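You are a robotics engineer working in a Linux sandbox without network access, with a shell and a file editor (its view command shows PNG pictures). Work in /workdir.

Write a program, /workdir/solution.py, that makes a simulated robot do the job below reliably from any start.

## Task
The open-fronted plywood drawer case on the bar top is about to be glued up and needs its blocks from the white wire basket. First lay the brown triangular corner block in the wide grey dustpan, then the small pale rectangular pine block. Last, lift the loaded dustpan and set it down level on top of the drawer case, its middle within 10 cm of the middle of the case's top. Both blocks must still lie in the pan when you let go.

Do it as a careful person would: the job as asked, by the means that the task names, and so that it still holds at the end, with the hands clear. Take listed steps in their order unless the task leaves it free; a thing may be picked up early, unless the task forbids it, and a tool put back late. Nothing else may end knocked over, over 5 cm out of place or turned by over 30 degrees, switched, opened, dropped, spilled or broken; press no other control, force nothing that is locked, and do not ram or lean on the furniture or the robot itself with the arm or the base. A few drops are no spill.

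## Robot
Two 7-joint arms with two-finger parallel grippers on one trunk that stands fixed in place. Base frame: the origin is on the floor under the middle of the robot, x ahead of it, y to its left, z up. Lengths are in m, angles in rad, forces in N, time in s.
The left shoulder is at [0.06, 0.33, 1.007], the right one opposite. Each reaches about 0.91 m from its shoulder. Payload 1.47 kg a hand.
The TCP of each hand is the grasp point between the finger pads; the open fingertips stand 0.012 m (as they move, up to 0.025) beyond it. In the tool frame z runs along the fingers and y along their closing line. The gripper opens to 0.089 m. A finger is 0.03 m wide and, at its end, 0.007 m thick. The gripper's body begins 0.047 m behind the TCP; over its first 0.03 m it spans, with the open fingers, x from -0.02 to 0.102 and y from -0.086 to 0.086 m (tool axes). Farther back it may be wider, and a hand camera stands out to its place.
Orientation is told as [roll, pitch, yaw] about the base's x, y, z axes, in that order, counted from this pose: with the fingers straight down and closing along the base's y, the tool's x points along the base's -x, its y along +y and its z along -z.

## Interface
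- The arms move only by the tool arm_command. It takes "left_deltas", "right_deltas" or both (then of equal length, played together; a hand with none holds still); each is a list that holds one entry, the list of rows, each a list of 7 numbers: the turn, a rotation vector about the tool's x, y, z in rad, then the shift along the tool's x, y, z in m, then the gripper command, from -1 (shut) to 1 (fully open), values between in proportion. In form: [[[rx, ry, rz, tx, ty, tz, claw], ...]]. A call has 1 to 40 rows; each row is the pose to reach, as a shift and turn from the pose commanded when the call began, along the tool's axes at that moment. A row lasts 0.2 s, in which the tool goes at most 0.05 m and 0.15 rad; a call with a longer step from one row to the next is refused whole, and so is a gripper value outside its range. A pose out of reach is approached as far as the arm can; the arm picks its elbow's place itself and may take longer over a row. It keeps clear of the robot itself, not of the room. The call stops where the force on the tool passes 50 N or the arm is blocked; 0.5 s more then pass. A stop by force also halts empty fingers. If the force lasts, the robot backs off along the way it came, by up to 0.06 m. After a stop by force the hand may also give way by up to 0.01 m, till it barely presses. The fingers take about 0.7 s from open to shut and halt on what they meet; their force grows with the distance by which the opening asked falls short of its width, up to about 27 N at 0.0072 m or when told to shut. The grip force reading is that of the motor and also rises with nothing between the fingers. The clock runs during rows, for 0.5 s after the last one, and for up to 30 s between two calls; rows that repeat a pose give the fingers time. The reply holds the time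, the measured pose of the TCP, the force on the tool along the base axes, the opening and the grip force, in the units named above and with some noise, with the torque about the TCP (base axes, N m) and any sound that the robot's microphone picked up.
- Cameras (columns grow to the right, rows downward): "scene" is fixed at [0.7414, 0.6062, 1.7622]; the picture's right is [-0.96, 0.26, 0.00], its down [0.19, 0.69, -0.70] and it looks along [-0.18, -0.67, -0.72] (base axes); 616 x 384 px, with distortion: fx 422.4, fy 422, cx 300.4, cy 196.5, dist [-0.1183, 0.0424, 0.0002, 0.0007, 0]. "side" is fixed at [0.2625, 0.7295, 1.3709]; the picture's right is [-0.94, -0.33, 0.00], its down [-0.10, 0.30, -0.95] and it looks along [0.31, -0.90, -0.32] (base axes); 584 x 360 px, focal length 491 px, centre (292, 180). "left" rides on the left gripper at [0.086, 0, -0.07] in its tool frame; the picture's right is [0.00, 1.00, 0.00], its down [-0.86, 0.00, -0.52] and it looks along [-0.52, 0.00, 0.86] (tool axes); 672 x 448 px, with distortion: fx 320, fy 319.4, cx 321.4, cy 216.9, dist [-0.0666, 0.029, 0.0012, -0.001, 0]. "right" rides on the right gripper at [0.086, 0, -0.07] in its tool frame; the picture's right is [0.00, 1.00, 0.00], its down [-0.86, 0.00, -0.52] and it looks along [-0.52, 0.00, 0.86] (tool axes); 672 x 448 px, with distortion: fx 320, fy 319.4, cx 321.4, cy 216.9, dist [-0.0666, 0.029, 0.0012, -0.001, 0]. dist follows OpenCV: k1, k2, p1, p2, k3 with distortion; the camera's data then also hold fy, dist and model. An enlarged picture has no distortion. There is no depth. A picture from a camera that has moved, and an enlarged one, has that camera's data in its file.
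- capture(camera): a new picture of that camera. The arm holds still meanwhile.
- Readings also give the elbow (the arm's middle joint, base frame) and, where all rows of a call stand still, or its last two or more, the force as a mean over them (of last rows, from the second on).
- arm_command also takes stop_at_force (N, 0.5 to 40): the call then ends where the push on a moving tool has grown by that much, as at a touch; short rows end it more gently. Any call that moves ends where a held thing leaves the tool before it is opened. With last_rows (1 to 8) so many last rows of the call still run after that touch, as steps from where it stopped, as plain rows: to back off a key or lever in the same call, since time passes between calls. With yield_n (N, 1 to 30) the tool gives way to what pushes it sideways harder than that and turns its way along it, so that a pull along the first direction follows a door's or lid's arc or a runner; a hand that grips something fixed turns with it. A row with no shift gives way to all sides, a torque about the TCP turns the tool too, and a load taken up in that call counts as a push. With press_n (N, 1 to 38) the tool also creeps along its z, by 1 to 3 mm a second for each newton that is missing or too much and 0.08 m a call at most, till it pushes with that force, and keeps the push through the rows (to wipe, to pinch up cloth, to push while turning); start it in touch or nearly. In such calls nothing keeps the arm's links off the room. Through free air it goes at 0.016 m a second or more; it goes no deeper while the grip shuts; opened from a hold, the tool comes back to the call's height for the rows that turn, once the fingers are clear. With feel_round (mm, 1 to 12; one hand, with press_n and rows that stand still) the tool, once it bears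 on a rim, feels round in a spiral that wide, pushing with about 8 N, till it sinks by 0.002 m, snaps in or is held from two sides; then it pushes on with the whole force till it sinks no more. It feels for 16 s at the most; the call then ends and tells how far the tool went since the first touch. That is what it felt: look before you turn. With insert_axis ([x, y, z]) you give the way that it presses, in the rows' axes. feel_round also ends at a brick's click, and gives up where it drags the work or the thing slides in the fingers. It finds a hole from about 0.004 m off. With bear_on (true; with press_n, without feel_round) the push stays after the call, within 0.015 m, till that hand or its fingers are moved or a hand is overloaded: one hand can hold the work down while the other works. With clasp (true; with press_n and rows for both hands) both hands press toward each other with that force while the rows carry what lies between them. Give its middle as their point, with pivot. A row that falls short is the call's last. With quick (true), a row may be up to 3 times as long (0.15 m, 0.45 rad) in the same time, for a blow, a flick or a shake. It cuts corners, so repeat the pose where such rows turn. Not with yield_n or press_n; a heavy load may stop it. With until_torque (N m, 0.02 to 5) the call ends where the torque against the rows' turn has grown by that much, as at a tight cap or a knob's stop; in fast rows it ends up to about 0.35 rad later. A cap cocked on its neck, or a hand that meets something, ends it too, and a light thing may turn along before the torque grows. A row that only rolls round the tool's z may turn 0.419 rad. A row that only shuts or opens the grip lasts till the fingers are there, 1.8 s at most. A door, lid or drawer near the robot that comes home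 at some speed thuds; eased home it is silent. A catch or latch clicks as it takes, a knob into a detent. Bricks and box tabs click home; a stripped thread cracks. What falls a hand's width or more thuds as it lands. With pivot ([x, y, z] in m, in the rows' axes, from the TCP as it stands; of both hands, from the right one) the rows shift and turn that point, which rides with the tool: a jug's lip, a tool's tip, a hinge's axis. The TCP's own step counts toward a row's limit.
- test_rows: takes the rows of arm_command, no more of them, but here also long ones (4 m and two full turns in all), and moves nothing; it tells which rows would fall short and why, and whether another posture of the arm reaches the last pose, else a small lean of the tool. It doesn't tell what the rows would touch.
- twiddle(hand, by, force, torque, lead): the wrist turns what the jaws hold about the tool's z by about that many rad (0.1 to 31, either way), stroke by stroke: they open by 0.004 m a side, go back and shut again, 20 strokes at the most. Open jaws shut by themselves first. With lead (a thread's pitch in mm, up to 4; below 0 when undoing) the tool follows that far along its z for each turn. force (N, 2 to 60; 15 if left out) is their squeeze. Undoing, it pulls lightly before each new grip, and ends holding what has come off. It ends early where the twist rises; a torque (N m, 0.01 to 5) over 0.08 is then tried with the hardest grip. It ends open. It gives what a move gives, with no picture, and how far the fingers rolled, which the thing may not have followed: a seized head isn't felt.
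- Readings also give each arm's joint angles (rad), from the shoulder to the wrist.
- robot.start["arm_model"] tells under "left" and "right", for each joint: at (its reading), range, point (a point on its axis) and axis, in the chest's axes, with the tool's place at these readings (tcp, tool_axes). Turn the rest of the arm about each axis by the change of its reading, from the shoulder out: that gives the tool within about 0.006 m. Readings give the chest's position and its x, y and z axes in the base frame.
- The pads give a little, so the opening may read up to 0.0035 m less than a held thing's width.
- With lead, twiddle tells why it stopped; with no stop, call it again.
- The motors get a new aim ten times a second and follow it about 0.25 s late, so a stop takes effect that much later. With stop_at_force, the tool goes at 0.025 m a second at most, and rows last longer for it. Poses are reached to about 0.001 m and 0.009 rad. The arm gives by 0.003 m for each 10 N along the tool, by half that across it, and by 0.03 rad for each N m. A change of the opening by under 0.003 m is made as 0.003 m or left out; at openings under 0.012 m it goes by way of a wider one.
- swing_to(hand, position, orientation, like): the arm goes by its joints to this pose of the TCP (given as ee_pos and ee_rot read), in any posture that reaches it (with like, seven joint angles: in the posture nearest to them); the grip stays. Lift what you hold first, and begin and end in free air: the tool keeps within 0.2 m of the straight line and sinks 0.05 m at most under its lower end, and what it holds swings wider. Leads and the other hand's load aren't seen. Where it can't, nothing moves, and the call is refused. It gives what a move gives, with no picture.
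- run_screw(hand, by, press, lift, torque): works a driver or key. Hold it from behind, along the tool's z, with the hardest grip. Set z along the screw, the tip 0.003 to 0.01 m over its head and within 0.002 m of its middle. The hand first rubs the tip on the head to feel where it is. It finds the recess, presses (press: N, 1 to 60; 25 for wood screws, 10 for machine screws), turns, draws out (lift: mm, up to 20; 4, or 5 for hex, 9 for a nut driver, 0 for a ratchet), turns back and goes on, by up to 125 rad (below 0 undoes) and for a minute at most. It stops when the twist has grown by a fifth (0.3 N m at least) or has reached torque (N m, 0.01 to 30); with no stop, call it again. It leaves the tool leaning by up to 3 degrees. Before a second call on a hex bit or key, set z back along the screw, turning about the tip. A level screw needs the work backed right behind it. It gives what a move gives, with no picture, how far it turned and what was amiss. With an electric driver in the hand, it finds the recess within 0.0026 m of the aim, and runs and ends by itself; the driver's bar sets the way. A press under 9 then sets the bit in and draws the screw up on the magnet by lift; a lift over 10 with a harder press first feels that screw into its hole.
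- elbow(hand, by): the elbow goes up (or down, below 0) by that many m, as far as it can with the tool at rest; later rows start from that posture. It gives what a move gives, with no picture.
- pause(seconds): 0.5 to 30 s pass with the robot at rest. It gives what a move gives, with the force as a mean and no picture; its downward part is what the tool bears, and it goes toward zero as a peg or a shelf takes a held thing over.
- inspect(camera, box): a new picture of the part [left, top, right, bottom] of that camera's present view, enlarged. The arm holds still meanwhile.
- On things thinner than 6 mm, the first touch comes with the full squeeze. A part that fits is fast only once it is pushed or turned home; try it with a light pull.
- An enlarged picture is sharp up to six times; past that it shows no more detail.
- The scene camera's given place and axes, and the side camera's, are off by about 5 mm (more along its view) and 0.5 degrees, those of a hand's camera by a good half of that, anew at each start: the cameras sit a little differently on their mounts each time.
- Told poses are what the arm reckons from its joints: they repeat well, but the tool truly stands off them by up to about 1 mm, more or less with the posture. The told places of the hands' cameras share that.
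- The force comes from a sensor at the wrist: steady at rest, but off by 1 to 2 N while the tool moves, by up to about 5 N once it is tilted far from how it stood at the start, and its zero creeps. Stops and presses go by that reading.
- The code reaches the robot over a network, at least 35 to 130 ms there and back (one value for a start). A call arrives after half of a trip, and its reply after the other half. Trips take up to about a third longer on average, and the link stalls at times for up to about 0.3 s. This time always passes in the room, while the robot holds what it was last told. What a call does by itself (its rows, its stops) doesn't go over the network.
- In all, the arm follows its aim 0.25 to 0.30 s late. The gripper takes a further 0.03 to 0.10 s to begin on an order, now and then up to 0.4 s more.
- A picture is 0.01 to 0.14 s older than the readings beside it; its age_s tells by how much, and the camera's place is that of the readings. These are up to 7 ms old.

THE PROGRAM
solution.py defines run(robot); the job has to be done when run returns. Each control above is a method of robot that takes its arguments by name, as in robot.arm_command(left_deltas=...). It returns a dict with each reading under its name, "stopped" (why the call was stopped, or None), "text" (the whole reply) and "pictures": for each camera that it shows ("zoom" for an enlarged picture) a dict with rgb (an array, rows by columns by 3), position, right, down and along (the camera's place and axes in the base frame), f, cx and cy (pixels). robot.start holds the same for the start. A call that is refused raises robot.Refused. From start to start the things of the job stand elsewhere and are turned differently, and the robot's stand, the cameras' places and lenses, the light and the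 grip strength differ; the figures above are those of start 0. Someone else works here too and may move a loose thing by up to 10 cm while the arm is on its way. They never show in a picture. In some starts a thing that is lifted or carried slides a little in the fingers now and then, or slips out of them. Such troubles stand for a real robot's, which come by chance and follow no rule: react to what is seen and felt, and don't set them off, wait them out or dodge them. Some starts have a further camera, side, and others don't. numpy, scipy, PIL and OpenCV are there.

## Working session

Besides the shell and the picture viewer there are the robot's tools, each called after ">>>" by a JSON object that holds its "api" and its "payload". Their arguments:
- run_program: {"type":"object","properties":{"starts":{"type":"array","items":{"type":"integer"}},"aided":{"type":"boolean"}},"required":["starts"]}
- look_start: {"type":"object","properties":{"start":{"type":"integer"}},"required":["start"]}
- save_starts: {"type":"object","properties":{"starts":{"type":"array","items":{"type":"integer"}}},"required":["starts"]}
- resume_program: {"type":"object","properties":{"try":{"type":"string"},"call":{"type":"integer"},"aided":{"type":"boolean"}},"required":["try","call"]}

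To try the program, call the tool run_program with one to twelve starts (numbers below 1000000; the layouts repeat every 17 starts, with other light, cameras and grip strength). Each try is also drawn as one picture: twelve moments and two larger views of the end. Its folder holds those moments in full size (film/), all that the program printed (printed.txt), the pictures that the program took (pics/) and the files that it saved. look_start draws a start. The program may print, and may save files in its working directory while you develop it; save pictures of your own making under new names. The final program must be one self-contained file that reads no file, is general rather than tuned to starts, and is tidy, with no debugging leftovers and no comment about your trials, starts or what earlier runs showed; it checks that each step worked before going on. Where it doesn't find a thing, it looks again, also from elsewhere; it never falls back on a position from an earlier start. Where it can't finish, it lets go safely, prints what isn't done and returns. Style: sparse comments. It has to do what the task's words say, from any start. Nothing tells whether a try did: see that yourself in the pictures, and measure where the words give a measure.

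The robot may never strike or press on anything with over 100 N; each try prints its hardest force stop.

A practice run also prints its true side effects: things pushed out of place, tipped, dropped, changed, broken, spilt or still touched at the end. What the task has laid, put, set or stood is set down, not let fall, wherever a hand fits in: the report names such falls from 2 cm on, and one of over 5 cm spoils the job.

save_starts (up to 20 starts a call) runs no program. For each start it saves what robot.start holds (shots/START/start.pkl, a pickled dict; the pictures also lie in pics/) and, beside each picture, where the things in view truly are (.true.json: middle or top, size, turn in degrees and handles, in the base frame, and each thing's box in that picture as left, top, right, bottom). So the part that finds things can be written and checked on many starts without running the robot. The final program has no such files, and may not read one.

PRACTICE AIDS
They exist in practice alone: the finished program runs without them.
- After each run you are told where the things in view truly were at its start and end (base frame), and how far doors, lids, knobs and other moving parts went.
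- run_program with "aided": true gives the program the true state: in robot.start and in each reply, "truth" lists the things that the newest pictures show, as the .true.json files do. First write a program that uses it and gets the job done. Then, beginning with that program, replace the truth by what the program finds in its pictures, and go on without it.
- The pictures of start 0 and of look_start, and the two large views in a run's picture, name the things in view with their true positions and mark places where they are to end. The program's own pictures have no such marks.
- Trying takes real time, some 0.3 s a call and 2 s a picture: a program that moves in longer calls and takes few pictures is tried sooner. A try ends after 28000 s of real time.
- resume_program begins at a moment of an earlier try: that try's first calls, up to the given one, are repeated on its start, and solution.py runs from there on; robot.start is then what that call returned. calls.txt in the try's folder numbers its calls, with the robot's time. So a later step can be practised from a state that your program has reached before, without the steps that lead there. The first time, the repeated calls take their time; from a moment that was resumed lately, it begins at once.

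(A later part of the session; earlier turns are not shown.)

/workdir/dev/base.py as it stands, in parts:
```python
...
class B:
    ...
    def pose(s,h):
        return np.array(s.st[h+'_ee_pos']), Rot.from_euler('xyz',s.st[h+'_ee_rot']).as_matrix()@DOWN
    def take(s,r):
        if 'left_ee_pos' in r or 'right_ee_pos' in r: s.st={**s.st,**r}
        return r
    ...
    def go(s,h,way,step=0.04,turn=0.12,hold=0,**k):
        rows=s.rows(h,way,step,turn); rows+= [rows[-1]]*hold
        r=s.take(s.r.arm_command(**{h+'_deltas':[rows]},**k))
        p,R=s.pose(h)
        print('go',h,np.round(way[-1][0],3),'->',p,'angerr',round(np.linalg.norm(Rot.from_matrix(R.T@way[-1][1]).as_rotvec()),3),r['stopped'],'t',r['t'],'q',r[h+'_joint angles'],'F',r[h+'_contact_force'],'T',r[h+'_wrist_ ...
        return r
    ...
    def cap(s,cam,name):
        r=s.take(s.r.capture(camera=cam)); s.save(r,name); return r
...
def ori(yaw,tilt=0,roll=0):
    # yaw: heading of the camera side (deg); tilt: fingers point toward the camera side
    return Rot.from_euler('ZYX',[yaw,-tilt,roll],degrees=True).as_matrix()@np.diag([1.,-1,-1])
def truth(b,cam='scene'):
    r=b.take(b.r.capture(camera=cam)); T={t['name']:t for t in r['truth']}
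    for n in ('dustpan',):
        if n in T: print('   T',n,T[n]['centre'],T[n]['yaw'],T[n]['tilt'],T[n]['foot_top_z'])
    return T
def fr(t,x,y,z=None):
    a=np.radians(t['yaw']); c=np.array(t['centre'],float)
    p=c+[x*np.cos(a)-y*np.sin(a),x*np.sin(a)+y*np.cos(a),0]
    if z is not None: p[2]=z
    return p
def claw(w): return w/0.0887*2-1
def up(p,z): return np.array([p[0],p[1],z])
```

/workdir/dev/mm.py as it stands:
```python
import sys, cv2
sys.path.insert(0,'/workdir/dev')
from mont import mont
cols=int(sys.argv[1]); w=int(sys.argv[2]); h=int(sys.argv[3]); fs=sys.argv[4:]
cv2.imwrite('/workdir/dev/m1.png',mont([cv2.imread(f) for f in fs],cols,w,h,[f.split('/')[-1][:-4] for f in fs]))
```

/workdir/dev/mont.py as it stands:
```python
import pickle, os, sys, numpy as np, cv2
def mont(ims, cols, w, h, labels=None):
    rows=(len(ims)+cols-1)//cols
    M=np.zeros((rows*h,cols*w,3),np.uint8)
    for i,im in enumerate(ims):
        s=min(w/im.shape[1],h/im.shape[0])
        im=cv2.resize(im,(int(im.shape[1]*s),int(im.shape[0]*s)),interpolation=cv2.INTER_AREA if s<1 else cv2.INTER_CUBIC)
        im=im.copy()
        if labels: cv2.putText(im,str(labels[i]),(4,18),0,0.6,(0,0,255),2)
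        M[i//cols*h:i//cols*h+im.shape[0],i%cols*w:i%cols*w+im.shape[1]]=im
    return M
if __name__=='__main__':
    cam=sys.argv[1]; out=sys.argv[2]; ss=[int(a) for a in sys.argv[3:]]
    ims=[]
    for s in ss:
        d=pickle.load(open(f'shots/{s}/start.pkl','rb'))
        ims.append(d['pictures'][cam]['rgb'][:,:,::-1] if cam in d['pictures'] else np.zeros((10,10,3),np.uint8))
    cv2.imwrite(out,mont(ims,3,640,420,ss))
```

```bash
cd /workdir; cat > dev/e5.py <<'E'
import io, contextlib
def quiet(f,*a,**k):
    with contextlib.redirect_stdout(io.StringIO()): return f(*a,**k)
def push(b,pan,lift,x,y):
    q=fr(pan,x,y,0.895+lift+(0.003 if x>0 else 0.05)+0.025); R=ori(0,0)
    quiet(b.go,'right',[(up(q,1.12),R),(q+[0,0,0.015],R)])
    out=[]
    for d in np.arange(-0.004,0.024,0.004):
        r=quiet(b.go,'right',[(q-[0,0,d],R)],hold=2)
        out.append(f"{1000*(q[2]-r['right_ee_pos'][2]):.0f}:{r['right_contact_force'][2]:.1f}/{r['left_wrist_torque'][0]:.2f},{r['left_wrist_torque'][1]:.2f}/{r['left_finger_gap']*1000:.1f}")
        if r['left_finger_gap']<0.001: break
    print(' '.join(out))
    quiet(b.go,'right',[(up(q,1.12),R),([0.5,-0.25,1.15],R)]); truth(b)
def run(robot):
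    b=B(robot); T=truth(b); h='left'
    b.claw['right']=-1
    quiet(b.go,'right',[([0.4,-0.35,1.2],ori(120))]); quiet(b.go,'right',[([0.5,-0.25,1.15],ori(0))])
    quiet(b.go,'left',[([0.45,0.15,1.12],ori(-90))])
    for tilt,px,py in ((35,0.16,0),(35,-0.0415,-0.117),(20,0.16,0),(20,-0.0415,-0.117)):
        print('========= wall',tilt,px,py)
        T=truth(b); pan=T['dustpan']; R=ori(pan['yaw']-90,tilt); t=np.radians(tilt)
        z=0.007+0.025*np.cos(t)+0.015*np.sin(t); y=0.032/np.cos(t)-(0.045-z)*np.tan(t)
        p=fr(pan,-0.0415,y,0.895+z); b.claw[h]=claw(0.025)
        a=p-R[:,2]*0.06
        quiet(b.go,h,[(up(a,1.05),R),(a,R)]); b.cap(h,f'pre{tilt}'); b.go(h,[(p,R)],stop_at_force=5)
        quiet(b.grip,h,-1); truth(b); b.cap(h,f'g{tilt}')
        b.go(h,[(p+[0,0,0.07],R)],step=0.01,hold=3); truth(b); b.cap(h,f'l{tilt}')
        b.take(robot.pause(seconds=20)); truth(b)
        push(b,T['dustpan'],0.07,px,py)
        quiet(b.go,h,[(p,R)],step=0.01,stop_at_force=8)
        quiet(b.grip,h,claw(0.025)); p,R=b.pose(h)
        quiet(b.go,h,[(p-R[:,2]*0.08,R)])
E
cat dev/base.py dev/e5.py > solution.py
```

```text
(no output)
```

>>> {"api": "resume_program", "payload": {"try": "003_start4", "call": 42, "aided": true}}

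```text
start 4: the program ran to its end; ended at 261 s after 104 calls; force stops 0; side effects: none; picture: runs/007_start4/film.png
truly, at the start (base frame, m): corner block middle [0.45, 0.49, 0.92], turned -90.0 degrees; dustpan middle [0.426, 0.069, 0.927], turned -2.0 degrees; pine block middle [0.45, 0.63, 0.91], turned 0.0 degrees; plywood drawer case middle [0.825, 0.171, 0.965], turned 94.0 degrees; dishwasher start button middle [0.3, 0.08, 0.819], slid to -0.0 (shut 0.0, open 0.002); cancel button middle [0.3, 0.175, 0.815], slid to -0.0 (shut 0.0, open 0.002); rinse program button middle [0.3, 0.224, 0.815], slid to -0.0 (shut 0.0, open 0.002)
truly, at the end (base frame, m): corner block middle [0.478, -0.009, 0.918], turned -136.0 degrees; dustpan middle [0.437, 0.068, 0.927], turned -2.0 degrees; pine block middle [0.483, 0.137, 0.908], turned -2.0 degrees; plywood drawer case middle [0.825, 0.171, 0.965], turned 94.0 degrees; cross head screwdriver middle [0.72, -0.193, 0.908], turned -4.0 degrees; long spirit level middle [0.388, -0.428, 0.91], turned -172.0 degrees; claw hammer middle [0.613, -0.534, 0.91], turned -173.0 degrees; freezer basket middle [0.45, 0.56, 0.98], turned 0.0 degrees
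truly, parts that move: dishwasher start button slides from 0 (shut) to 2 (open) mm: -0 at the start, -0 to -0 on the way, -0 at the end; cancel button slides from 0 (shut) to 2 (open) mm: -0 at the start, -0 to -0 on the way, -0 at the end; rinse program button slides from 0 (shut) to 2 (open) mm: -0 at the start, -0 to -0 on the way, -0 at the end; dishwasher door turns from 0 (shut) to 88 (open) degrees: 0 at the start, 0 to 0 on the way, 0 at the end
tpan [0.428, 0.068, 0.927] -2.0 0 [0.895, 0.959]
go left [0.388 0.102 0.931] -> [0.3873 0.1023 0.9308] angerr 0.003 None t 118.2 q [0.55, -0.307, -0.18, 2.573, 0.757, 0.808, -1.756] F [-0.4, 0.7, 0.0] T [-0.06, -0.02, 0.07] gap 0.0249 0.2 []
   T dustpan [0.43, 0.068, 0.927] -2.0 0 [0.895, 0.959]
go left [0.388 0.102 1.001] -> [0.3874 0.1025 1.0007] angerr 0.005 None t 122.5 q [0.508, -0.415, -0.157, 2.471, 0.635, 0.972, -1.583] F [-0.6, 0.8, -3.8] T [0.08, 0.25, 0.07] gap 0.0032 17.4 []
   T dustpan [0.43, 0.068, 0.996] -2.0 1 [0.962, 1.03]
   T dustpan [0.43, 0.068, 0.996] -2.0 1 [0.962, 1.03]
-4:0.0/0.07,0.27/3.2 -0:-0.1/0.08,0.27/3.2 4:0.3/0.13,0.28/3.2 9:0.8/0.18,0.26/3.2 12:0.6/0.19,0.26/3.2 16:0.7/0.16,0.25/3.2 20:0.9/0.20,0.27/3.2
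   T dustpan [0.43, 0.066, 0.993] -2.0 7 [0.944, 1.041]
========= wall 20 0.16 0
   T dustpan [0.431, 0.068, 0.927] -2.0 0 [0.895, 0.959]
go left [0.391 0.1   0.931] -> [0.3901 0.1003 0.9303] angerr 0.003 None t 167.9 q [0.482, -0.276, -0.009, 2.494, 0.431, 0.822, -1.415] F [-0.3, 0.8, -0.1] T [-0.11, -0.02, 0.03] gap 0.0249 0.0 []
   T dustpan [0.432, 0.068, 0.927] -2.0 0 [0.895, 0.959]
go left [0.391 0.1   1.001] -> [0.3905 0.1007 1.0003] angerr 0.005 None t 172.1 q [0.461, -0.361, -0.01, 2.365, 0.372, 1.025, -1.326] F [-0.3, 0.7, -3.9] T [0.07, 0.27, 0.03] gap 0.0032 17.2 []
   T dustpan [0.433, 0.068, 0.996] -2.0 1 [0.962, 1.031]
   T dustpan [0.433, 0.068, 0.996] -2.0 1 [0.962, 1.031]
-3:-0.2/0.07,0.26/3.2 -0:0.1/0.07,0.26/3.2 3:1.4/0.18,0.55/3.2 8:2.0/0.18,0.64/4.1 12:1.9/0.17,0.66/4.9 16:2.1/0.18,0.69/5.2 20:2.5/0.18,0.72/6.1
   T dustpan [0.433, 0.068, 0.994] -2.0 3 [0.954, 1.034]
========= wall 20 -0.0415 -0.117
   T dustpan [0.434, 0.069, 0.927] -2.0 0 [0.895, 0.959]
go left [0.394 0.101 0.931] -> [0.3939 0.1013 0.9305] angerr 0.005 None t 217.1 q [0.482, -0.267, -0.016, 2.485, 0.433, 0.822, -1.415] F [-0.4, 0.5, 0.3] T [-0.05, -0.04, 0.05] gap 0.0249 0.0 []
   T dustpan [0.436, 0.069, 0.927] -2.0 0 [0.895, 0.959]
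go left [0.394 0.101 1.001] -> [0.3934 0.1015 1.0009] angerr 0.004 None t 221.2 q [0.463, -0.356, -0.014, 2.36, 0.367, 1.023, -1.333] F [-0.2, 0.5, -3.7] T [0.1, 0.3, 0.03] gap 0.0032 17.0 []
   T dustpan [0.436, 0.069, 0.997] -2.0 1 [0.963, 1.03]
   T dustpan [0.436, 0.069, 0.997] -2.0 1 [0.963, 1.03]
-5:-0.1/0.13,0.29/3.2 -0:-0.1/0.12,0.30/3.2 4:0.6/0.16,0.27/3.2 9:0.6/0.18,0.27/3.2 12:0.4/0.19,0.28/3.2 16:0.7/0.21,0.28/3.2 20:0.7/0.18,0.26/3.2
   T dustpan [0.436, 0.068, 0.992] -2.0 7 [0.945, 1.04]
```

```bash
cd /workdir; sed 's/ q \[[^]]*\]//; s/go left \[[^]]*\] //' runs/007_start4/printed.txt | cut -c1-260; cd runs/007_start4/pics; python3 ../../../dev/mm.py 3 600 400 $(ls *_left.png | tail -12 | head -3) $(ls *_left.png | tail -3)
```

```text
   T dustpan [0.426, 0.069, 0.927] -2.0 0 [0.895, 0.959]
========= wall 35 0.16 0
   T dustpan [0.426, 0.069, 0.927] -2.0 0 [0.895, 0.959]
-> [0.3858 0.1033 0.9306] angerr 0.004 None t 69.2 F [-0.2, 0.3, 0.0] T [-0.03, -0.01, 0.05] gap 0.0249 0.0 []
   T dustpan [0.428, 0.069, 0.927] -2.0 0 [0.895, 0.959]
-> [0.3859 0.1027 1.0006] angerr 0.006 None t 73.5 F [-0.4, 0.4, -3.8] T [0.12, 0.28, 0.05] gap 0.0032 17.4 []
   T dustpan [0.429, 0.069, 0.996] -2.0 1 [0.961, 1.031]
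   T dustpan [0.429, 0.069, 0.996] -2.0 1 [0.961, 1.031]
-5:-0.1/0.12,0.25/3.2 1:0.5/0.11,0.27/3.2 3:1.7/0.19,0.61/3.2 8:2.7/0.19,0.77/4.3 12:2.5/0.17,0.69/5.2 16:2.4/0.18,0.72/5.5 20:2.4/0.21,0.75/6.4
   T dustpan [0.428, 0.069, 0.996] -2.0 2 [0.958, 1.034]
========= wall 35 -0.0415 -0.117
   T dustpan [0.428, 0.068, 0.927] -2.0 0 [0.895, 0.959]
-> [0.3873 0.1023 0.9308] angerr 0.003 None t 118.2 F [-0.4, 0.7, 0.0] T [-0.06, -0.02, 0.07] gap 0.0249 0.2 []
   T dustpan [0.43, 0.068, 0.927] -2.0 0 [0.895, 0.959]
-> [0.3874 0.1025 1.0007] angerr 0.005 None t 122.5 F [-0.6, 0.8, -3.8] T [0.08, 0.25, 0.07] gap 0.0032 17.4 []
   T dustpan [0.43, 0.068, 0.996] -2.0 1 [0.962, 1.03]
   T dustpan [0.43, 0.068, 0.996] -2.0 1 [0.962, 1.03]
-4:0.0/0.07,0.27/3.2 -0:-0.1/0.08,0.27/3.2 4:0.3/0.13,0.28/3.2 9:0.8/0.18,0.26/3.2 12:0.6/0.19,0.26/3.2 16:0.7/0.16,0.25/3.2 20:0.9/0.20,0.27/3.2
   T dustpan [0.43, 0.066, 0.993] -2.0 7 [0.944, 1.041]
========= wall 20 0.16 0
   T dustpan [0.431, 0.068, 0.927] -2.0 0 [0.895, 0.959]
-> [0.3901 0.1003 0.9303] angerr 0.003 None t 167.9 F [-0.3, 0.8, -0.1] T [-0.11, -0.02, 0.03] gap 0.0249 0.0 []
   T dustpan [0.432, 0.068, 0.927] -2.0 0 [0.895, 0.959]
-> [0.3905 0.1007 1.0003] angerr 0.005 None t 172.1 F [-0.3, 0.7, -3.9] T [0.07, 0.27, 0.03] gap 0.0032 17.2 []
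   T dustpan [0.433, 0.068, 0.996] -2.0 1 [0.962, 1.031]
   T dustpan [0.433, 0.068, 0.996] -2.0 1 [0.962, 1.031]
-3:-0.2/0.07,0.26/3.2 -0:0.1/0.07,0.26/3.2 3:1.4/0.18,0.55/3.2 8:2.0/0.18,0.64/4.1 12:1.9/0.17,0.66/4.9 16:2.1/0.18,0.69/5.2 20:2.5/0.18,0.72/6.1
   T dustpan [0.433, 0.068, 0.994] -2.0 3 [0.954, 1.034]
========= wall 20 -0.0415 -0.117
   T dustpan [0.434, 0.069, 0.927] -2.0 0 [0.895, 0.959]
-> [0.3939 0.1013 0.9305] angerr 0.005 None t 217.1 F [-0.4, 0.5, 0.3] T [-0.05, -0.04, 0.05] gap 0.0249 0.0 []
   T dustpan [0.436, 0.069, 0.927] -2.0 0 [0.895, 0.959]
-> [0.3934 0.1015 1.0009] angerr 0.004 None t 221.2 F [-0.2, 0.5, -3.7] T [0.1, 0.3, 0.03] gap 0.0032 17.0 []
   T dustpan [0.436, 0.069, 0.997] -2.0 1 [0.963, 1.03]
   T dustpan [0.436, 0.069, 0.997] -2.0 1 [0.963, 1.03]
-5:-0.1/0.13,0.29/3.2 -0:-0.1/0.12,0.30/3.2 4:0.6/0.16,0.27/3.2 9:0.6/0.18,0.27/3.2 12:0.4/0.19,0.28/3.2 16:0.7/0.21,0.28/3.2 20:0.7/0.18,0.26/3.2
   T dustpan [0.436, 0.068, 0.992] -2.0 7 [0.945, 1.04]
```

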